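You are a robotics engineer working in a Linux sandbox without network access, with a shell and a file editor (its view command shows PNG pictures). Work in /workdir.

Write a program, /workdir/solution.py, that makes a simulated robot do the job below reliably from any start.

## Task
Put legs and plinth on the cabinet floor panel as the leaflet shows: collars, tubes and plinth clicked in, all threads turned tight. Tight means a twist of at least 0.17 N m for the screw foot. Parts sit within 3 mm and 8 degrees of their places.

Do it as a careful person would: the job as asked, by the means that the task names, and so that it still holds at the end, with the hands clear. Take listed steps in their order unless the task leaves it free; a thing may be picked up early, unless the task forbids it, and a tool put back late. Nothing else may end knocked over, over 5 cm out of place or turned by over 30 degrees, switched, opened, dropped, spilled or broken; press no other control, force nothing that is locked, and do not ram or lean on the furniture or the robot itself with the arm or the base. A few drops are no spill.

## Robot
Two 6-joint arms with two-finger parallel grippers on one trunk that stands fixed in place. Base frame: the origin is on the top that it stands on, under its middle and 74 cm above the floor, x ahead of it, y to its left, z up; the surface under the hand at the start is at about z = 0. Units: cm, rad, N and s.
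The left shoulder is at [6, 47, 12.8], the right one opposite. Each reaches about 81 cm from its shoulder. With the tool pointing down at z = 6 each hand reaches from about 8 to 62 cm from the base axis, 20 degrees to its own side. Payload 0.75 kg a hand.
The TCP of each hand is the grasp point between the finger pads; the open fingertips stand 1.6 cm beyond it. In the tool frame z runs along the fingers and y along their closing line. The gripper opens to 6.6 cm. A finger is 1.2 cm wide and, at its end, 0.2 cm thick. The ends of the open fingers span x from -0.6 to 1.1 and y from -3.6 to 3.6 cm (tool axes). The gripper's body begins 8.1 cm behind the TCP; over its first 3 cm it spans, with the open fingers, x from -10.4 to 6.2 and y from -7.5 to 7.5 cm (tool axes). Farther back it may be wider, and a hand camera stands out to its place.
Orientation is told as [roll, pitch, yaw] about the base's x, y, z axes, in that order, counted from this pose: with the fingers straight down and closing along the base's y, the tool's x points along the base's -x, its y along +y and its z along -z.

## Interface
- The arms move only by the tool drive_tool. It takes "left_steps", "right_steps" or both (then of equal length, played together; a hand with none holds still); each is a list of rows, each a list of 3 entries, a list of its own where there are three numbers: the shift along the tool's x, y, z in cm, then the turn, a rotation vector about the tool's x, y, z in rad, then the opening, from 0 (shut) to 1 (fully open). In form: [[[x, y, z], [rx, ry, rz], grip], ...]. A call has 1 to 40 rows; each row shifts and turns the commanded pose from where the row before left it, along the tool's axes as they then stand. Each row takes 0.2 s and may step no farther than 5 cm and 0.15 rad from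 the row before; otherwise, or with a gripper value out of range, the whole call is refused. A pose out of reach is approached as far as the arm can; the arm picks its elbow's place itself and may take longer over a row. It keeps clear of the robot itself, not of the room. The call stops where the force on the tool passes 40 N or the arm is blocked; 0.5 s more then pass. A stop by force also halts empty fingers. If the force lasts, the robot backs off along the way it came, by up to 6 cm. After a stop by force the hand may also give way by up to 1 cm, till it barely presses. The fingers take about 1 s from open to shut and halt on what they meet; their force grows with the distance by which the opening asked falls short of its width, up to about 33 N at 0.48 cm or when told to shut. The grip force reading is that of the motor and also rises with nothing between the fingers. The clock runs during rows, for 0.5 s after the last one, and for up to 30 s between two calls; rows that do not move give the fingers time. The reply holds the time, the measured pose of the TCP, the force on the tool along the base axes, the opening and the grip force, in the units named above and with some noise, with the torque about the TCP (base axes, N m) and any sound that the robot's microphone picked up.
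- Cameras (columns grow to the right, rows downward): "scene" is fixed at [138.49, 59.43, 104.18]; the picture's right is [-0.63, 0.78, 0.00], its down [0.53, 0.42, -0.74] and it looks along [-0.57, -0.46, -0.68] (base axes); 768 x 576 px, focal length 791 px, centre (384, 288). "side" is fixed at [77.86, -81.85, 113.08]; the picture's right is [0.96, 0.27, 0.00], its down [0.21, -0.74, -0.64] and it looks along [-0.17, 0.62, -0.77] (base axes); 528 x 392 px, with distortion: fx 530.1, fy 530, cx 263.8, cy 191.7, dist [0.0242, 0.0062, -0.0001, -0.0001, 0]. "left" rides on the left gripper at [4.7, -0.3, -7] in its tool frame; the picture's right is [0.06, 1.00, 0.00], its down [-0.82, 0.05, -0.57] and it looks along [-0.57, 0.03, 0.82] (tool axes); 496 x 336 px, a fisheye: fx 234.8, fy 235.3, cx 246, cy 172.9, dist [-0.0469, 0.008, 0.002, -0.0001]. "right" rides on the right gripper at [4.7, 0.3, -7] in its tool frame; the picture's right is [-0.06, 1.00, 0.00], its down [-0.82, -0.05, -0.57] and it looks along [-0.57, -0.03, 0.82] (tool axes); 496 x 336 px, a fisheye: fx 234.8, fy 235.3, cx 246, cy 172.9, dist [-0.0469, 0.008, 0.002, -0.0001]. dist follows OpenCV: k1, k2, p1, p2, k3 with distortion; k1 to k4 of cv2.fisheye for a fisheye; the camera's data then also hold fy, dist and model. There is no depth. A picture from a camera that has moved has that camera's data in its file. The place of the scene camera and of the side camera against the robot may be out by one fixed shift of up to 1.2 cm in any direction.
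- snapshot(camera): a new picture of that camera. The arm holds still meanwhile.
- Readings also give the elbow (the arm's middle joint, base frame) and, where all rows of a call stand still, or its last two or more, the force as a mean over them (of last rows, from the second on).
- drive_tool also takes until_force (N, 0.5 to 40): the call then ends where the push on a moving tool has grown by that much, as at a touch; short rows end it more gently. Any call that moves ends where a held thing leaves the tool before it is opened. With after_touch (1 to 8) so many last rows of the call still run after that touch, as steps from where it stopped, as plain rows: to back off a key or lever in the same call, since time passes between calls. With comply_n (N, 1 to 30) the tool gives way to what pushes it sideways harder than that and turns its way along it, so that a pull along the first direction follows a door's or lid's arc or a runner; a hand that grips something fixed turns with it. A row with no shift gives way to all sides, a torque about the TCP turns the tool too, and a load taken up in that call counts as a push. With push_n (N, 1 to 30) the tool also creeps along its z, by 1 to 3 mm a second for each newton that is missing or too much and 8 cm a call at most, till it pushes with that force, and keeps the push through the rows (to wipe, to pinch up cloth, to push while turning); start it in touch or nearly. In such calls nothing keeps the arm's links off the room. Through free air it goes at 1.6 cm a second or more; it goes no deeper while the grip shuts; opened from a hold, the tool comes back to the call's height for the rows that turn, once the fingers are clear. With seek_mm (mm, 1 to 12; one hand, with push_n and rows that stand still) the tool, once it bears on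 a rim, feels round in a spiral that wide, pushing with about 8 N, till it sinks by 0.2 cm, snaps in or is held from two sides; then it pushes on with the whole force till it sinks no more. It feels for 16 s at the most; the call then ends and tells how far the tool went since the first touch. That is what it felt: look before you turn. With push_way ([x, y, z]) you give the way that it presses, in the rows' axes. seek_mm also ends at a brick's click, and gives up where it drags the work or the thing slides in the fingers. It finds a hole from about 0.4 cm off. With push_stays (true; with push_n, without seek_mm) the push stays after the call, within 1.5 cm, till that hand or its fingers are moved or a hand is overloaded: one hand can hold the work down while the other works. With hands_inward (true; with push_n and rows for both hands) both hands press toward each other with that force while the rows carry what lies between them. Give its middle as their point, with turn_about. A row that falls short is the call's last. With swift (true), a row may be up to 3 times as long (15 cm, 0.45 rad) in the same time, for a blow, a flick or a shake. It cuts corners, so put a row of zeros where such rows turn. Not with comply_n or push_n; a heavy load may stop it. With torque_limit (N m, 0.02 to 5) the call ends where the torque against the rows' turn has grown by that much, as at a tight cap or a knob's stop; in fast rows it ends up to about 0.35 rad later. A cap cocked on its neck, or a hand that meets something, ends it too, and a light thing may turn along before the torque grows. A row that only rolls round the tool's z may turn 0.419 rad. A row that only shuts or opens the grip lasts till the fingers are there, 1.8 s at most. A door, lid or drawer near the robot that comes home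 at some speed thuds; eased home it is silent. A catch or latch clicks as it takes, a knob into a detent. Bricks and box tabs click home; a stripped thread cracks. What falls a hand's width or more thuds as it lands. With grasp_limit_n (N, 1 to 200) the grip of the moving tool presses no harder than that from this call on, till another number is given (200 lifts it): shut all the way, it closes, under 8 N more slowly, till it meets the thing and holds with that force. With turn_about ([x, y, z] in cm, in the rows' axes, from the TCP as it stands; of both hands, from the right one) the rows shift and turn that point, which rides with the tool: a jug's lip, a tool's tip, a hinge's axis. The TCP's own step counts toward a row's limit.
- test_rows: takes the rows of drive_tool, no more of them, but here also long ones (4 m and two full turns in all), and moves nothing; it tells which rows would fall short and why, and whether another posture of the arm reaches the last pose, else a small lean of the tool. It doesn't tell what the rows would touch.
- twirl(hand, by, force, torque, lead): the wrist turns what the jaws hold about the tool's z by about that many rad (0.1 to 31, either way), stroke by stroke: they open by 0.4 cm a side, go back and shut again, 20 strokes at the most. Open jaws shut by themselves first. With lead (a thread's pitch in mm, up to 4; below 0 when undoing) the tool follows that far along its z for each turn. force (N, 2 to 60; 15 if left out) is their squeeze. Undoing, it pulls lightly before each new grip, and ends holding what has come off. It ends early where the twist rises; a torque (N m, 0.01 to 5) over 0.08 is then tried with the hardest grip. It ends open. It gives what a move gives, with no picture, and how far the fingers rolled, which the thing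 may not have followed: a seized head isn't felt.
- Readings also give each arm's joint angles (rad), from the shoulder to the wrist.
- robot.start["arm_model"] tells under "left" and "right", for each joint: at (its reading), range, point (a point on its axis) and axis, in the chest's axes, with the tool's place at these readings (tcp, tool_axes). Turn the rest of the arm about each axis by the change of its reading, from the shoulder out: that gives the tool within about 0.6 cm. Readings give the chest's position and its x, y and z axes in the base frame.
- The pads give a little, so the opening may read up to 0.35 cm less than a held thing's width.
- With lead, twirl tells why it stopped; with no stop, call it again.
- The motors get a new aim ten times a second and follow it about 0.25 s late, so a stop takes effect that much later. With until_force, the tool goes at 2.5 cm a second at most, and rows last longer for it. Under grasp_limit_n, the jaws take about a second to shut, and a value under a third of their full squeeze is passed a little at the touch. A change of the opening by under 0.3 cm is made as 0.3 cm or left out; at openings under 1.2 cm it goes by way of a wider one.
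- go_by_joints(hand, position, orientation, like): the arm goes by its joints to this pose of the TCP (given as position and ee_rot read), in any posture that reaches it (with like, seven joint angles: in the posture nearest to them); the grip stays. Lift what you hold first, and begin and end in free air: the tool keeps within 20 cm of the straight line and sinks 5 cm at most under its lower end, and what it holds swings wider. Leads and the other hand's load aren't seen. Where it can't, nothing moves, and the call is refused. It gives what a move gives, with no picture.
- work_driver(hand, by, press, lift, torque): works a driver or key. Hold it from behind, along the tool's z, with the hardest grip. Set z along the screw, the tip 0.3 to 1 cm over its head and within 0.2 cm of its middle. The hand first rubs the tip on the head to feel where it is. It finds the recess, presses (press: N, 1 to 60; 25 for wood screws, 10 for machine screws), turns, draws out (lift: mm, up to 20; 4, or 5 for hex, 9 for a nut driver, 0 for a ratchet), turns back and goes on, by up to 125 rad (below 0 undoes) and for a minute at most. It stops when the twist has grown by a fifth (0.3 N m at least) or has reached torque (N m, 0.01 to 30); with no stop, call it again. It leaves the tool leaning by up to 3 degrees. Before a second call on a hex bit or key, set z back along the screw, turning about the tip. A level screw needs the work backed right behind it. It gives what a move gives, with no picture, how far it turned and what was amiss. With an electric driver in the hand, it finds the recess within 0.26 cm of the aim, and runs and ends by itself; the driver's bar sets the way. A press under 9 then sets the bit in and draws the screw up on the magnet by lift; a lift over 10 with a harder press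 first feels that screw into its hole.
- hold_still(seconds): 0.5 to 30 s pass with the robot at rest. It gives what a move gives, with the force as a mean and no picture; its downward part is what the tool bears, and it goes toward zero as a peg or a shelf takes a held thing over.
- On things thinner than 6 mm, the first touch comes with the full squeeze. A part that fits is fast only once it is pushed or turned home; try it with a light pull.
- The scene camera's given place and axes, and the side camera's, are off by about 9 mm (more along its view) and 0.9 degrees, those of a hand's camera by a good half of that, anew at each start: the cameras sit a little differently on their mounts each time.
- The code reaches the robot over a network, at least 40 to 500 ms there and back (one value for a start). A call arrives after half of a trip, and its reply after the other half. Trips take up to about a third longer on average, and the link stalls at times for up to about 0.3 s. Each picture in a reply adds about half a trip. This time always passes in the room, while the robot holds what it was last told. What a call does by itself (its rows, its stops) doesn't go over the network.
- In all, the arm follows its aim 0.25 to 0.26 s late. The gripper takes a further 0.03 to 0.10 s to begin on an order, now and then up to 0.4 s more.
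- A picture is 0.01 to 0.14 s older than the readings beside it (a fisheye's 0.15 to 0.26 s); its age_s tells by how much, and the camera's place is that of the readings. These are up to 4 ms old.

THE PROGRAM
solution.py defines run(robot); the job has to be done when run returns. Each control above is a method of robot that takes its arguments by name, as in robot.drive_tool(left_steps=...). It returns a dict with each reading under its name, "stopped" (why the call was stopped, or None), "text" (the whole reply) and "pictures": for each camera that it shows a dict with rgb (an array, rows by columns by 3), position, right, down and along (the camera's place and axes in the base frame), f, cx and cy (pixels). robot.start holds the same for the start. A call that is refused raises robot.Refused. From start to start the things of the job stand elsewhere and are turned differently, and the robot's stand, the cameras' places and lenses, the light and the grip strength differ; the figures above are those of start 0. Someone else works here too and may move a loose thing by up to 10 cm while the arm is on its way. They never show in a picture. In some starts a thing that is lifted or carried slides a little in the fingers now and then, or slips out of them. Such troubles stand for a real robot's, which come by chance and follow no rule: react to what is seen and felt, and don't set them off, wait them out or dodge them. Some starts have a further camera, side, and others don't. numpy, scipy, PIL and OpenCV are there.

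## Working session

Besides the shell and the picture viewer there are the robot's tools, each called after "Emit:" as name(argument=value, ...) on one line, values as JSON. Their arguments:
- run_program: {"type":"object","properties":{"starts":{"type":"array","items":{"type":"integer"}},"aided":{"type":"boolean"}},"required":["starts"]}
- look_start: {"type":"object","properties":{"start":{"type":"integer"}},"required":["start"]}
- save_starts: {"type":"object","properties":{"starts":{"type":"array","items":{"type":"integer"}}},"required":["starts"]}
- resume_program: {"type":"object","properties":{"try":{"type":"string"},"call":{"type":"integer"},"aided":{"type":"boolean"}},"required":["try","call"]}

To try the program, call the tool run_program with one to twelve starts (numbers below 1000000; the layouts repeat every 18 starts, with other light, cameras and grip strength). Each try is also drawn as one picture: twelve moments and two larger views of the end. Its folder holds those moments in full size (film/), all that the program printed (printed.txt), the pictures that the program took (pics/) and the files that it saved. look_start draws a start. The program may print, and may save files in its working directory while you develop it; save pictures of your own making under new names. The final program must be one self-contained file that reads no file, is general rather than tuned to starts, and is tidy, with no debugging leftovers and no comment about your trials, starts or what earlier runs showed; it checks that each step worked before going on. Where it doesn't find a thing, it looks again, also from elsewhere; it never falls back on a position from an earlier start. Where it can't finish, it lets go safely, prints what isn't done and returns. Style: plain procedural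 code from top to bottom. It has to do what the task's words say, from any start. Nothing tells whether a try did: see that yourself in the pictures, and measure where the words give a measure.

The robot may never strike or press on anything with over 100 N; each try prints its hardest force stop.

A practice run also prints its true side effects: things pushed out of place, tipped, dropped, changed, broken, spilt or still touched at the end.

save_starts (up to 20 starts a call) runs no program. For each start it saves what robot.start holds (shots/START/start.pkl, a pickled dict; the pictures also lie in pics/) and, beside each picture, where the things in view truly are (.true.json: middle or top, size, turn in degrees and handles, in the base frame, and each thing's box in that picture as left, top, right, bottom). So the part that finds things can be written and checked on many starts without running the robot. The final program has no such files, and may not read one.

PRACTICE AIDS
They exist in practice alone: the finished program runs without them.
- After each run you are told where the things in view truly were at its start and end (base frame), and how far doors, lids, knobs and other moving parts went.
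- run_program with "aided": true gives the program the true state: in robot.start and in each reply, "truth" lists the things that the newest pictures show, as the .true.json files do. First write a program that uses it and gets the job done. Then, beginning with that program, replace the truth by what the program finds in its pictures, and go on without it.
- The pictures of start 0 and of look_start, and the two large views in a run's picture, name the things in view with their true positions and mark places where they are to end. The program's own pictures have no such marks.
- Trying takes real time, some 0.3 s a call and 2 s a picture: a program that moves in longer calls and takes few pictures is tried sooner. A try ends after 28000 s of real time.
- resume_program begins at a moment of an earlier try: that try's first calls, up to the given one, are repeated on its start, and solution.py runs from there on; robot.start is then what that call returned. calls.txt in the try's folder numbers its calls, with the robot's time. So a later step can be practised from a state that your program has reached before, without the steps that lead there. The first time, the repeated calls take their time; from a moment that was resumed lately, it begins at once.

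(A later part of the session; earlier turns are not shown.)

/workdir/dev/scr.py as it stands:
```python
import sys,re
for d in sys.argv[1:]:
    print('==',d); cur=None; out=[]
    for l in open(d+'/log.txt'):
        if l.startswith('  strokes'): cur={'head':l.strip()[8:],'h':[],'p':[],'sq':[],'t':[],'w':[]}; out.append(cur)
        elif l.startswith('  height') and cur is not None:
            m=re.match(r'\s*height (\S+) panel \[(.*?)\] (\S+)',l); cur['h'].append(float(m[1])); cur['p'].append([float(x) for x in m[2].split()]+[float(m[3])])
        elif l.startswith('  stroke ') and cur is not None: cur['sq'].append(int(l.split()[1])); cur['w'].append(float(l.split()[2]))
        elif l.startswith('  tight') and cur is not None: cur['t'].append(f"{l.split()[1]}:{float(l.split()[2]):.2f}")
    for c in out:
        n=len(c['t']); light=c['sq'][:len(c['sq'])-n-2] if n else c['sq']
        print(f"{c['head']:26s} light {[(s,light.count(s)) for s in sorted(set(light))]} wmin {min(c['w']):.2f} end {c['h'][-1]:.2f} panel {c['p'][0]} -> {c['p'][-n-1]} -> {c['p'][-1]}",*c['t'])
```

Emit:
resume_program(try="025_start1015", call=506, aided=true)

```text
start 1015: the program ran to its end; ended at 2117 s after 478 calls; force stops 2, the hardest at 40 N; side effects: none; picture: runs/026_start1015/film.png
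truly, at the start (base frame, cm): plinth clip middle [63.5, 31.7, 1.7], turned 90.0 degrees; plinth clip middle [63.5, 40.7, 1.7], turned 90.0 degrees; leg collar middle [66.7, -20.5, 2.6], turned 90.0 degrees; leg tube middle [66.7, -29.5, 5.0], turned 90.0 degrees; screw foot middle [52.5, 31.7, 3.0], turned 90.0 degrees; leg collar middle [58.9, -29.5, 2.6], turned 90.0 degrees; leg tube middle [58.9, -20.5, 5.0], turned 90.0 degrees; screw foot middle [43.8, 31.7, 3.0], turned 90.0 degrees; leg collar middle [51.1, -20.5, 2.6], turned 90.0 degrees; leg tube middle [51.1, -29.5, 5.0], turned 90.0 degrees; screw foot middle [52.5, 40.7, 3.0], turned 90.0 degrees; leg collar middle [43.3, -29.5, 2.6], turned 90.0 degrees; leg tube middle [43.3, -20.5, 5.0], turned 90.0 degrees; screw foot middle [43.8, 40.7, 3.0], turned 90.0 degrees; plinth middle [42.9, 5.5, 5.5], turned 90.0 degrees; leg leaflet middle [20.1, 9.1, 13.3], turned 94.0 degrees
truly, at the end (base frame, cm): plinth clip middle [54.3, 18.7, 5.9], turned 88.0 degrees; plinth clip middle [53.7, -8.4, 5.9], turned 92.0 degrees; leg collar middle [55.4, 18.6, 3.4], turned 163.0 degrees; leg tube middle [64.9, 18.3, 7.2], turned 164.0 degrees; screw foot middle [51.2, -2.4, 4.8], turned -61.0 degrees; leg collar middle [64.1, -8.6, 3.4], turned 129.0 degrees; leg tube middle [64.1, -8.6, 7.2], turned 81.0 degrees; screw foot middle [45.5, 9.3, 3.0], turned -25.0 degrees; leg collar middle [54.6, -8.4, 3.4], turned 96.0 degrees; leg tube middle [54.6, -8.4, 7.2], turned 104.0 degrees; screw foot middle [52.1, 4.0, 4.6], turned 45.0 degrees; leg collar middle [64.9, 18.3, 3.4], turned 112.0 degrees; leg tube middle [55.4, 18.6, 7.2], turned 159.0 degrees; screw foot middle [64.1, -8.6, 10.6], turned 110.0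 degrees; plinth middle [42.9, 5.5, 5.5], turned 90.0 degrees; leg leaflet middle [20.1, 9.1, 13.3], turned 94.0 degrees
```

Emit:
resume_program(try="025_start1009", call=417, aided=true)

```text
start 1009: the program ran to its end; ended at 2362 s after 502 calls; force stops 0; side effects: none; picture: runs/027_start1009/film.png
truly, at the start (base frame, cm): plinth clip middle [63.5, 31.7, 1.7], turned 90.0 degrees; plinth clip middle [63.5, 40.7, 1.7], turned 90.0 degrees; leg collar middle [66.7, -20.5, 2.6], turned 90.0 degrees; leg tube middle [66.7, -29.5, 5.0], turned 90.0 degrees; screw foot middle [52.5, 31.7, 3.0], turned 90.0 degrees; leg collar middle [58.9, -29.5, 2.6], turned 90.0 degrees; leg tube middle [58.9, -20.5, 5.0], turned 90.0 degrees; screw foot middle [43.8, 31.7, 3.0], turned 90.0 degrees; leg collar middle [51.1, -20.5, 2.6], turned 90.0 degrees; leg tube middle [51.1, -29.5, 5.0], turned 90.0 degrees; screw foot middle [52.5, 40.7, 3.0], turned 90.0 degrees; leg collar middle [43.3, -29.5, 2.6], turned 90.0 degrees; leg tube middle [43.3, -20.5, 5.0], turned 90.0 degrees; screw foot middle [43.8, 40.7, 3.0], turned 90.0 degrees; plinth middle [42.9, 5.5, 5.5], turned 90.0 degrees; leg leaflet middle [22.1, 3.2, 13.3], turned 86.0 degrees
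truly, at the end (base frame, cm): plinth clip middle [53.2, -7.8, 5.9], turned 90.0 degrees; plinth clip middle [53.2, 19.1, 5.9], turned 90.0 degrees; leg collar middle [54.1, 19.1, 3.4], turned 165.0 degrees; leg tube middle [63.6, 19.1, 7.2], turned 156.0 degrees; screw foot middle [54.1, 19.1, 10.6], turned 74.0 degrees; leg collar middle [63.6, -7.9, 3.4], turned 128.0 degrees; leg tube middle [63.6, -7.9, 7.2], turned 128.0 degrees; screw foot middle [63.6, 19.1, 10.6], turned 127.0 degrees; leg collar middle [54.1, -7.9, 3.4], turned 97.0 degrees; leg tube middle [54.1, -7.9, 7.2], turned 105.0 degrees; screw foot middle [54.1, -7.9, 10.6], turned 25.0 degrees; leg collar middle [63.6, 19.1, 3.4], turned 127.0 degrees; leg tube middle [54.1, 19.1, 7.2], turned 160.0 degrees; screw foot middle [63.6, -7.9, 10.6], turned 72.0 degrees; plinth middle [43.0, 5.5, 5.5], turned 90.0 degrees; grey kit board middle [55.1, 5.5, 1.6], turned 90.0 degrees
```

Emit:
resume_program(try="025_start1012", call=401, aided=true)

```text
start 1012: the program ran to its end; ended at 2091 s after 529 calls; force stops 1, the hardest at 40 N; side effects: none; picture: runs/028_start1012/film.png
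truly, at the start (base frame, cm): plinth clip middle [63.5, 31.7, 1.7], turned 90.0 degrees; plinth clip middle [63.5, 40.7, 1.7], turned 90.0 degrees; leg collar middle [66.7, -20.5, 2.6], turned 90.0 degrees; leg tube middle [66.7, -29.5, 5.0], turned 90.0 degrees; screw foot middle [52.5, 31.7, 3.0], turned 90.0 degrees; leg collar middle [58.9, -29.5, 2.6], turned 90.0 degrees; leg tube middle [58.9, -20.5, 5.0], turned 90.0 degrees; screw foot middle [43.8, 31.7, 3.0], turned 90.0 degrees; leg collar middle [51.1, -20.5, 2.6], turned 90.0 degrees; leg tube middle [51.1, -29.5, 5.0], turned 90.0 degrees; screw foot middle [52.5, 40.7, 3.0], turned 90.0 degrees; leg collar middle [43.3, -29.5, 2.6], turned 90.0 degrees; leg tube middle [43.3, -20.5, 5.0], turned 90.0 degrees; screw foot middle [43.8, 40.7, 3.0], turned 90.0 degrees; plinth middle [42.9, 5.5, 5.5], turned 90.0 degrees; leg leaflet middle [18.5, 4.0, 13.3], turned 98.0 degrees
truly, at the end (base frame, cm): plinth clip middle [54.0, -8.0, 5.9], turned 88.0 degrees; plinth clip middle [54.9, 19.0, 5.9], turned 90.0 degrees; leg collar middle [55.9, 18.9, 3.4], turned 164.0 degrees; leg tube middle [65.3, 18.6, 7.2], turned 165.0 degrees; screw foot middle [55.9, 18.9, 10.6], turned 79.0 degrees; leg collar middle [64.5, -8.3, 3.4], turned 126.0 degrees; leg tube middle [64.5, -8.3, 7.2], turned 87.0 degrees; screw foot middle [65.3, 18.6, 10.6], turned 110.0 degrees; leg collar middle [55.0, -8.1, 3.4], turned 96.0 degrees; leg tube middle [55.0, -8.1, 7.2], turned 98.0 degrees; screw foot middle [55.0, -8.1, 10.6], turned 52.0 degrees; leg collar middle [65.3, 18.6, 3.4], turned 115.0 degrees; leg tube middle [55.9, 18.9, 7.2], turned 159.0 degrees; screw foot middle [64.5, -8.3, 10.6], turned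 80.0 degrees; plinth middle [43.0, 5.5, 5.5], turned 90.0 degrees; grey kit board middle [55.1, 5.5, 1.6], turned 90.0 degrees
```

```bash
cd /workdir; for r in runs/026_start1015 runs/027_start1009 runs/028_start1012; do python3 dev/scr.py $r; grep -E "Setback|CARRY|measured|again|The |drive t.*(force|blocked)" $r/log.txt | cut -c1-210; done
```

```text
== runs/026_start1015
right 1.0 [1.15 0.49]      light [(6, 31)] wmin 5.04 end -0.00 panel [-0.91, -0.38, -1.7] -> [-0.7, -0.39, -1.3] -> [-0.7, -0.35, -1.4] 12:0.22 12:0.26 12:0.26
CARRY t=0 left foot [43.85 40.1   0.9 ] -> [57.24  3.76  2.71] {'cost': 3.45, 'tilt': 0.6, 'from': 5.63, 'to': 5.37}
CARRY t=1011.1 right foot [57.1   3.66  2.71] -> [64.55 -8.9   8.6 ] {'cost': 1.36, 'tilt': 1.0, 'from': 0.65, 'to': 1.05}
  measured -0.064 [40.45 40.45]
The foot 2 is down and tight, at a twist of 0.26 N m or more.
CARRY t=1621.2 left foot [52.57 40.24  0.9 ] -> [51.08  3.77  2.72] {'cost': 3.27, 'tilt': 0.5, 'from': 6.15, 'to': 4.97}
CARRY t=1661.7 right foot [50.71  3.69  2.72] -> [54.8  -8.85  8.6 ] {'cost': 1.78, 'tilt': 0.7, 'from': 2.49, 'to': 0.65}
Setback: a foot is not where it was seen.
CARRY t=1759.5 left foot [52.64 31.22  0.9 ] -> [51.08  3.75  2.73] {'cost': 3.31, 'tilt': 0.5, 'from': 6.02, 'to': 4.97}
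  drive t 1800.7 [51.15  2.95 12.24] F [-5.0, 4.5, 0.1] w 5.0 stopped in row 3 (left hand): the force on the tool passed its limit at 40 N (the readings []
CARRY t=1805.0 right foot [51.51  2.64  2.73] -> [54.75 -8.89  8.61] {'cost': 1.54, 'tilt': 0.6, 'from': 1.96, 'to': 0.65}
Setback: a foot is not where it was seen.
CARRY t=1896.5 left foot [43.96 31.21  0.9 ] -> [51.09  3.74  2.73] {'cost': 3.43, 'tilt': 0.5, 'from': 5.76, 'to': 4.97}
  drive t 1935.5 [51.2   3.4  11.91] F [-5.9, 4.4, -1.4] w 5.0 stopped in row 3 (left hand): the force on the tool passed its limit at 40 N (the readings []
CARRY t=1940.0 right foot [51.6   3.17  2.73] -> [54.77 -8.91  8.61] {'cost': 1.33, 'tilt': 0.7, 'from': 2.09, 'to': 0.65}
Setback: a foot is not where it was seen.
Setback: a part is not to be found.
Setback: a part is not to be found.
== runs/027_start1009
right 1.0 [1.16 0.51]      light [(6, 31)] wmin 5.04 end -0.00 panel [-0.19, 0.02, 0.1] -> [-0.28, -0.2, -0.5] -> [-0.3, -0.19, -0.5] 12:0.35 12:0.27
right 0.9 [ 1.67 -0.29]    light [(6, 11)] wmin 4.92 end -0.00 panel [-0.32, -0.29, -0.7] -> [-0.27, -0.32, -1.3] -> [-0.6, -0.3, -2.3] 12:0.00 12:0.03 12:0.28 12:-0.04 14:0.28
left 0.8 [ 0.2 -1.1]       light [(6, 16)] wmin 5.04 end 0.00 panel [-0.76, -0.32, -2.3] -> [-1.19, -0.05, -1.7] -> [-1.18, -0.05, -1.7] 12:0.21 12:0.22 12:0.25 12:0.10 14:0.33
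left 0.8 [ 0.5 -1.6]       light [(6, 10)] wmin 5.04 end -0.00 panel [-1.0, -0.09, -1.5] -> [-1.64, 0.09, 0.2] -> [-1.57, 0.04, 0.0] 12:0.24 12:-0.40 12:-0.31 12:0.25
CARRY t=0 left foot [43.59 41.26  0.9 ] -> [57.03  6.28  2.71] {'cost': 3.29, 'tilt': 0.6, 'from': 5.63, 'to': 5.5}
CARRY t=845.1 right foot [57.02  6.37  2.71] -> [64.4  -7.69  8.6 ] {'cost': 1.24, 'tilt': 1.0, 'from': 0.65, 'to': 1.05}
  measured -0.026 [31.29 31.29]
The foot 2 is down and tight, at a twist of 0.27 N m or more.
CARRY t=1269.9 left foot [52.19 41.11  0.9 ] -> [54.87  4.65  2.72] {'cost': 2.94, 'tilt': 0.6, 'from': 5.76, 'to': 5.37}
CARRY t=1308.3 right foot [54.89  4.68  2.72] -> [54.64 -7.92  8.6 ] {'cost': 0.88, 'tilt': 0.8, 'from': 0.92, 'to': 0.79}
  measured -0.051 [27.09 27.09]
The foot 1 is down and tight, at a twist of 0.28 N m or more.
CARRY t=1659.5 left foot [43.5  32.19  0.9 ] -> [64.71 18.64  8.63] {'cost': 0.46, 'tilt': 0.7, 'from': 5.24, 'to': 5.89}
  measured -0.054 [38.84 38.84]
The foot 4 is down and tight, at a twist of 0.25 N m or more.
CARRY t=2032.0 left foot [52.24 32.15  0.89] -> [54.59 19.32  8.63] {'cost': 0.01, 'tilt': 0.3, 'from': 6.02, 'to': 5.76}
  measured -0.034 [34.12 27.85]
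The foot 3 is down and tight, at a twist of 0.24 N m or more.
== runs/028_start1012
right 1.0 [1.04 0.52]      light [(6, 38)] wmin 5.03 end -0.00 panel [-0.06, -0.1, -0.1] -> [-0.3, -0.24, -1.0] -> [-0.45, -0.29, -1.4] 12:0.11 12:-0.10 12:-0.05 12:-0.03 14:0.21 14:0.30 14:0.20 16:0.31
right 0.9 [ 1.56 -0.27]    light [(6, 11)] wmin 5.04 end 0.00 panel [-0.51, -0.35, -1.7] -> [-0.37, -0.31, -1.7] -> [-0.41, -0.35, -2.1] 12:-0.19 12:-0.25 12:-0.05 12:-0.35 14:0.31 14:0.19 14:0.25
left 0.8 [ 0.22 -1.22]     light [(6, 14)] wmin 5.05 end 0.00 panel [-0.43, -0.44, -1.8] -> [-0.31, -0.18, -2.6] -> [-0.27, -0.18, -2.4] 12:0.41 12:0.43
left 0.8 [ 0.47 -1.63]     light [(6, 10)] wmin 5.00 end 0.00 panel [-0.11, -0.23, -2.6] -> [-0.35, -0.1, -1.9] -> [-0.38, -0.1, -1.9] 12:0.41 12:0.40
CARRY t=0 left foot [43.81 41.11  0.9 ] -> [55.41  4.79  2.71] {'cost': 3.29, 'tilt': 0.6, 'from': 5.63, 'to': 5.37}
CARRY t=696.2 right foot [55.22  4.3   2.71] -> [64.71 -7.85  8.6 ] {'cost': 1.4, 'tilt': 0.9, 'from': 0.79, 'to': 0.65}
  measured 0.01 [25.45 25.45]
The foot 2 is down and tight, at a twist of 0.30 N m or more.
CARRY t=1164.7 left foot [52.49 41.08  0.9 ] -> [57.    5.89  2.72] {'cost': 3.3, 'tilt': 0.6, 'from': 5.76, 'to': 5.5}
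CARRY t=1198.9 right foot [56.78  5.19  2.72] -> [54.48 -7.93  8.6 ] {'cost': 1.36, 'tilt': 1.0, 'from': 0.65, 'to': 1.05}
  drive t 1250.3 [54.34 -8.23 13.75] F [-1.7, 1.3, -2.7] w 4.98 stopped in row 3 (right hand): the force on the tool passed its limit at 40 N (the reading []
  measured -0.034 [20. 20.]
The foot 1 is down and tight, at a twist of 0.25 N m or more.
CARRY t=1552.9 left foot [43.74 32.14  0.9 ] -> [65.15 18.63  8.64] {'cost': 0.45, 'tilt': 0.7, 'from': 5.24, 'to': 5.89}
  measured -0.082 [28.97 28.97]
The foot 4 is down and tight, at a twist of 0.41 N m or more.
CARRY t=1836.6 left foot [52.46 32.14  0.9 ] -> [56.02 19.24  8.63] {'cost': 0.01, 'tilt': 0.3, 'from': 5.89, 'to': 5.76}
  measured -0.03 [16.91 16.91]
The foot 3 is down and tight, at a twist of 0.40 N m or more.
```

```bash
cd /workdir && python3 dev/scr.py runs/025_* | sed 's/light.*\] \([0-9][0-9]:\)/\1/' | cut -c1-150; grep -n -A40 "CARRY t=1621.2" runs/026_start1015/log.txt | cut -c1-170
```

```text
== runs/025_start1000
right 1.0 [1.17 0.52]      12:0.27 12:0.22 12:0.18 14:0.28
right 0.9 [ 1.69 -0.4 ]    12:0.16 12:0.25 12:0.13 14:0.29
left 0.8 [ 0.26 -1.18]     12:0.44 12:0.40
left 0.5 [ 0.52 -1.57]     12:0.18 12:0.24 12:0.20 14:0.33
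== runs/025_start1004
right 1.0 [1.2  0.55]      light [(6, 31), (8, 5), (10, 4), (12, 4)] wmin 0.00 end 0.23 panel [-0.41, -0.2, -0.0] -> [-0.24, -0.2, 0.1] -> [-0.24, -0.
right 0.9 [1.07 0.55]      12:0.04 12:0.05 12:-0.05 14:0.25 14:0.24
right 0.9 [ 1.71 -0.38]    12:0.28 12:0.45
left 0.8 [ 0.17 -1.13]     light [(6, 18), (8, 4), (10, 4), (12, 4)] wmin 5.04 end 0.20 panel [0.85, -0.28, 2.2] -> [1.2, -0.3, 2.9] -> [1.2, -0.3, 2.
left 0.7000000000000001 [ 0.16 -1.01] 12:0.22 12:0.29 12:0.32
left 0.6000000000000001 [ 0.56 -1.53] 12:0.23 12:0.26 12:0.23 14:0.34
== runs/025_start1005
right 1.0 [1.19 0.54]      12:0.00 12:0.07 12:0.06 14:0.26 14:0.35
right 0.9 [ 1.7  -0.39]    12:0.10 12:0.30 12:0.18 14:0.22 14:0.12 14:0.30
left 0.8 [ 0.34 -1.23]     12:0.33 12:0.25
left 0.5 [ 0.6 -1.5]       12:0.23 12:0.26 12:0.03 14:0.30
== runs/025_start1009
right 0.8 [1.05 0.14]      light [(6, 9), (8, 9)] wmin 0.00 end 0.36 panel [-0.15, -0.02, 0.0] -> [0.73, -0.18, 2.2] -> [0.73, -0.18, 2.2]
right 0.9 [0.96 0.57]      12:0.19 12:0.26 12:0.26
right 0.9 [ 1.68 -0.41]    12:0.26 12:-0.15 12:0.20 14:0.22 14:0.27
left 0.8 [ 0.23 -1.21]     12:0.53 12:0.48
left 0.5 [ 0.52 -1.58]     12:0.26 12:0.17 12:0.13 14:0.34
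== runs/025_start1011
right 0.8 [1.02 0.24]      light [(6, 28), (8, 4), (10, 4), (12, 4)] wmin 5.04 end 0.22 panel [-0.53, -0.13, -0.7] -> [-0.53, -0.9, -1.2] -> [-0.53, -
right 0.7000000000000001 [1.01 0.09] 12:0.04 12:0.17 12:0.21 14:0.29 14:0.30
right 0.9 [ 1.67 -0.43]    12:0.37 12:0.21 12:-0.01 14:0.42
left 0.8 [ 0.28 -1.29]     12:0.18 12:0.23 12:0.16 14:0.09 14:0.26 14:0.21 16:0.28
left 0.4 [ 0.54 -1.56]     12:0.08 12:0.20 12:0.03 14:0.08 14:0.26 14:0.13 16:0.20 16:0.29
== runs/025_start1012
right 1.0 [1.17 0.52]      light [(6, 4), (8, 4), (10, 4), (12, 4)] wmin 0.00 end 1.45 panel [-0.09, -0.17, -0.2] -> [-0.29, -0.37, -1.1] -> [-0.29, -
right 0.9 [1.16 0.11]      light [(6, 4), (8, 4), (10, 4), (12, 4)] wmin 0.00 end 2.18 panel [-0.24, -0.36, -0.6] -> [-0.25, -0.33, -0.8] -> [-0.25, -
right 0.9 [1.03 0.12]      12:0.31 12:0.34
right 0.9 [ 1.67 -0.29]    12:0.00 12:0.22 12:0.23 14:0.33 14:0.39
left 0.8 [ 0.34 -1.36]     12:0.31 12:0.26
left 0.6000000000000001 [ 0.57 -1.52] 12:0.26 12:0.17 12:0.15 14:0.37
== runs/025_start1015
right 0.8 [1.03 0.24]      light [(6, 27), (8, 4), (10, 4), (12, 4)] wmin 5.04 end 0.34 panel [-0.69, -0.35, -1.2] -> [-2.95, -1.43, -7.6] -> [-2.95, 
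right 0.7000000000000001 [ 1.31 -0.13] light [(6, 4), (8, 4), (10, 4), (12, 4)] wmin 5.08 end 0.20 panel [-2.81, -1.37, -7.8] -> [-3.47, -1.77, -9.8] 
right 0.7000000000000001 [ 1.4  -0.17] 12:0.46 12:0.43
right 0.6000000000000001 [ 1.8  -0.29] 12:0.40 12:0.38
left 0.8 [ 0.24 -1.33]     12:0.39 12:0.39
left 0.30000000000000004 [ 0.43 -1.66] 12:0.27 12:0.20 12:0.19 14:0.34
== runs/025_start1016
right 0.8 [1.05 0.13]      12:0.42 12:0.41
right 0.8 [ 1.76 -0.34]    12:0.18 12:0.09 12:0.26 14:0.33
left 0.8 [ 0.3  -1.27]     12:0.43 12:0.42
left 0.5 [ 0.57 -1.52]     12:0.26 12:0.24
283:CARRY t=1621.2 left foot [52.57 40.24  0.9 ] -> [51.08  3.77  2.72] {'cost': 3.27, 'tilt': 0.5, 'from': 6.15, 'to': 4.97}
284-  look #56 t=1635.3 seen [361. 303.] change [-0.02 -0.02  0.01] [ 0.  0. -0.] gain 1.30
285-  shows foot [71.71 61.71]
286-  look #57 t=1638.3 seen [297. 246.] change [ 0.01 -0.01 -0.01] [-0. -0.  0.] gain 1.31
287-  shows foot [73. 65.]
288-  look #58 t=1641.0 seen [178. 127.] change [ 0.02 -0.04 -0.01] [-0.  0.  0.] gain 1.21
289-  shows foot [68. 52.]
290-    trim [ 0.22 -0.04 -0.2 ] [-0.2  0.2 -0. ]
291-    trim [ 0.06 -0.01 -0.18] [ 0.1  0.6 -0.2]
292-  took foot 5.0 [68. 52.] [2.06 0.   4.12]
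293-  look #59 t=1652.7 seen [144. 130.] change [0. 0. 0.] [-0. -0.  0.] gain 0.83
294-  refit #60 t=1652.7 seen [63. 50.] change [ 0.04 -0.14 -0.  ] [-1.  -0.2 -0. ] gain 0.83
295-    trim [0.36 0.09 0.  ] [-0.4 -0.6  0.2]
296-  landed foot [-0.36 -0.08  0.02  0.01  0.01 -0.  ]
297-CARRY t=1661.7 right foot [50.71  3.69  2.72] -> [54.8  -8.85  8.6 ] {'cost': 1.78, 'tilt': 0.7, 'from': 2.49, 'to': 0.65}
298-  look #61 t=1670.3 seen [352. 304.] change [ 0.02 -0.08  0.06] [ 0.  -0.1 -0.1] gain 0.92
299-  shows foot [54. 47.]
300-  look #62 t=1673.3 seen [289. 229.] change [ 0.   -0.01  0.04] [ 0. -0. -0.] gain 0.84
301-  shows foot [73. 54.]
302-  look #63 t=1676.2 seen [191.  98.] change [ 0.01  0.   -0.02] [-0.  0.  0.] gain 0.81
303-  shows foot [62.  0.]
304-  fill foot [62.  0.] 889 562
305-Setback: a foot is not where it was seen.
306-   TRUTH clip [54.3, 18.7, 5.9] y88; clip [53.5, -8.4, 5.9] y90; collar [55.3, 18.6, 3.4] y163; tube [64.8, 18.3, 7.2] y164; foot [52.5, 31.7, 3.0] y90; collar [64.0,
307-  look #65 t=1685.1 seen [920. 792.] change [-0.   -0.42  0.92] [ 0.7 -0.7  0.2] gain 1.27
308-  look #66 t=1689.8 seen [415. 380.] change [ 0.   -0.01  0.03] [0. 0. 0.] gain 1.46
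309-  look #67 t=1694.3 seen [325. 270.] change [-0.04  0.03  0.04] [ 0.  -0.1 -0.1] gain 1.34
310-  look #68 t=1701.0 seen [437. 400.] change [ 0.01 -0.01  0.02] [-0.1  0.1 -0.1] gain 1.13
311-  look #69 t=1705.7 seen [218. 186.] change [-0.02 -0.01  0.03] [ 0. -0.  0.] gain 1.36
312-  found foot [43.98 31.18  0.9 ] 0 0.71
313-  found foot [52.68 31.2   0.9 ] 0 0.69
314-  found foot [50.94  3.29  2.73] 0 0.38
315-  found foot [42.1   1.47  0.9 ] 0 0.19
316-  look #70 t=1709.0 seen [953. 845.] change [-0.03 -0.41  1.05] [ 0.7 -0.8  0.2] gain 1.27
317-  look #71 t=1714.2 seen [393. 352.] change [-0.01  0.01  0.02] [ 0.   0.  -0.1] gain 1.50
318-  look #72 t=1718.3 seen [633. 571.] change [ 0.02 -0.04 -0.04] [-0.1  0.1  0.1] gain 1.33
319-  look #73 t=1725.0 seen [394. 341.] change [-0.02 -0.    0.02] [-0.1  0.  -0.1] gain 1.25
320-  look #74 t=1729.2 seen [599. 541.] change [-0.02  0.03  0.01] [ 0.  0. -0.] gain 1.28
321-  found foot [50.94  3.3   2.73] 0 0.41
322-  found foot [42.1  -0.03  0.9 ] 0 0.14
323-  found foot [75.58 53.45 -0.  ] 0 0.32
```

```bash
cd /workdir && grep "TRUTH" runs/026_start1015/log.txt | sed 's/; /\n/g' | grep -E "foot|TRUTH" | cut -c1-70 | grep -v clip; ls runs/026_start1015/ov | grep setback; python3 -c "
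import cv2,numpy as np
d='runs/026_start1015/ov/'
ims=[cv2.resize(cv2.imread(d+n),(744,504)) for n in ('060_refit.jpg','061_look.jpg','062_look.jpg','063_look.jpg')]
cv2.imwrite('/tmp/a.png',np.vstack([np.hstack(ims[:2]),np.hstack(ims[2:])]))"; sed -n 324,420p runs/026_start1015/log.txt | grep -v "  look\|trim" | cut -c1-150
```

```text
foot [52.5, 31.7, 3.0] y90
foot [43.8, 31.7, 3.0] y90
foot [51.1, 4.3, 4.6] y40 TILT 61
foot [64.0, -8.7, 10.6] y110
foot [51.1, -2.4, 4.8] y-61 TILT 180
foot [43.8, 31.7, 3.0] y90
foot [51.3, 4.3, 4.6] y41 TILT 62
foot [64.0, -8.6, 10.6] y110
foot [51.2, -2.4, 4.8] y-61 TILT 180
foot [45.5, 9.3, 3.0] y-25 TILT 180
foot [52.1, 4.0, 4.6] y45 TILT 61
foot [64.1, -8.6, 10.6] y110
foot [51.2, -2.4, 4.8] y-61 TILT 180
foot [45.5, 9.3, 3.0] y-25 TILT 180
foot [52.1, 4.0, 4.6] y45 TILT 61
foot [64.1, -8.6, 10.6] y110
foot [51.2, -2.4, 4.8] y-61 TILT 180
foot [45.5, 9.3, 3.0] y-25 TILT 180
foot [52.1, 4.0, 4.6] y45 TILT 61
foot [64.1, -8.6, 10.6] y110
foot [51.2, -2.4, 4.8] y-61 TILT 180
foot [45.5, 9.3, 3.0] y-25 TILT 180
foot [52.1, 4.0, 4.6] y45 TILT 61
foot [64.1, -8.6, 10.6] y110
064_setback.jpg
086_setback.jpg
108_setback.jpg
124_setback.jpg
140_setback.jpg
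141_setback.jpg
  found foot [75.72 53.45 -0.  ] 0 0.31
  found foot [50.04  3.75  2.73] 0 0.42
CHECKPOINT before_foot0x t 1763.1
CARRY t=1759.5 left foot [52.64 31.22  0.9 ] -> [51.08  3.75  2.73] {'cost': 3.31, 'tilt': 0.5, 'from': 6.02, 'to': 4.97}
  shows foot [72.92 66.92]
  shows foot [73. 65.]
  shows foot [70. 54.]
  took foot 5.0 [70. 54.] [2.09 0.   4.05]
  refit #84 t=1790.8 seen [61. 46.] change [ 0.02 -0.    0.07] [-0.1 -0.2  0. ] gain 0.82
  landed foot [ 0.46 -0.83  5.   -0.04 -0.07 -0.01]
  drive t 1800.7 [51.15  2.95 12.24] F [-5.0, 4.5, 0.1] w 5.0 stopped in row 3 (left hand): the force on the tool passed its limit at 40 N (the readin
CARRY t=1805.0 right foot [51.51  2.64  2.73] -> [54.75 -8.89  8.61] {'cost': 1.54, 'tilt': 0.6, 'from': 1.96, 'to': 0.65}
  shows foot [62.98  9.99]
  fill foot [62.98  9.99] 1015 680
Setback: a foot is not where it was seen.
   TRUTH clip [54.3, 18.7, 5.9] y88; clip [53.6, -8.4, 5.9] y92; collar [55.4, 18.6, 3.4] y163; tube [64.8, 18.3, 7.2] y164; foot [51.1, -2.4, 4.8] y-
  found foot [43.98 31.18  0.9 ] 0 0.71
  found foot [51.09  3.14  2.73] 0 0.48
  found foot [50.21 -4.21  2.73] 0 0.36
  found foot [42.11 -8.42  0.9 ] 0 0.22
  found foot [51.09  3.14  2.73] 0 0.44
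  found foot [50.36 -4.21  2.73] 0 0.43
  found foot [50.94  3.29  2.73] 0 0.44
CHECKPOINT before_foot0xx t 1900.0
CARRY t=1896.5 left foot [43.96 31.21  0.9 ] -> [51.09  3.74  2.73] {'cost': 3.43, 'tilt': 0.5, 'from': 5.76, 'to': 4.97}
  shows foot [68.93 65.93]
  shows foot [70. 67.]
  shows foot [68. 47.]
  took foot 5.0 [68. 47.] [1.99 0.   3.88]
  refit #106 t=1925.6 seen [62. 39.] change [ 0.03 -0.07  0.07] [-0.4 -0.1 -0. ] gain 0.80
  landed foot [ 0.41 -0.39  4.92 -0.02 -0.06 -0.01]
  drive t 1935.5 [51.2   3.4  11.91] F [-5.9, 4.4, -1.4] w 5.0 stopped in row 3 (left hand): the force on the tool passed its limit at 40 N (the readi
CARRY t=1940.0 right foot [51.6   3.17  2.73] -> [54.77 -8.91  8.61] {'cost': 1.33, 'tilt': 0.7, 'from': 2.09, 'to': 0.65}
  shows foot [50.  1.]
  fill foot [50.  1.] 753 419
Setback: a foot is not where it was seen.
   TRUTH clip [54.3, 18.7, 5.9] y88; clip [53.7, -8.4, 5.9] y92; collar [55.4, 18.6, 3.4] y163; tube [64.9, 18.3, 7.2] y164; foot [51.2, -2.4, 4.8] y-
  found foot [50.36 -4.21  2.72] 0 0.37
  found foot [51.69  3.    2.72] 0 0.37
  found foot [45.53 10.49  0.9 ] 0 0.43
  found foot [45.38  7.33  0.9 ] 0 0.37
  found foot [45.37 10.48  0.9 ] 0 0.37
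  found foot [45.37 10.33  0.9 ] 0 0.39
  found foot [50.36 -4.21  2.73] 0 0.44
  found foot [51.69  3.    2.73] 0 0.42
  found foot [45.08  7.33  0.9 ] 0 0.42
  found foot [45.37 10.33  0.9 ] 0 0.38
  found foot [75.73 52.25 -0.  ] 0 0.32
```

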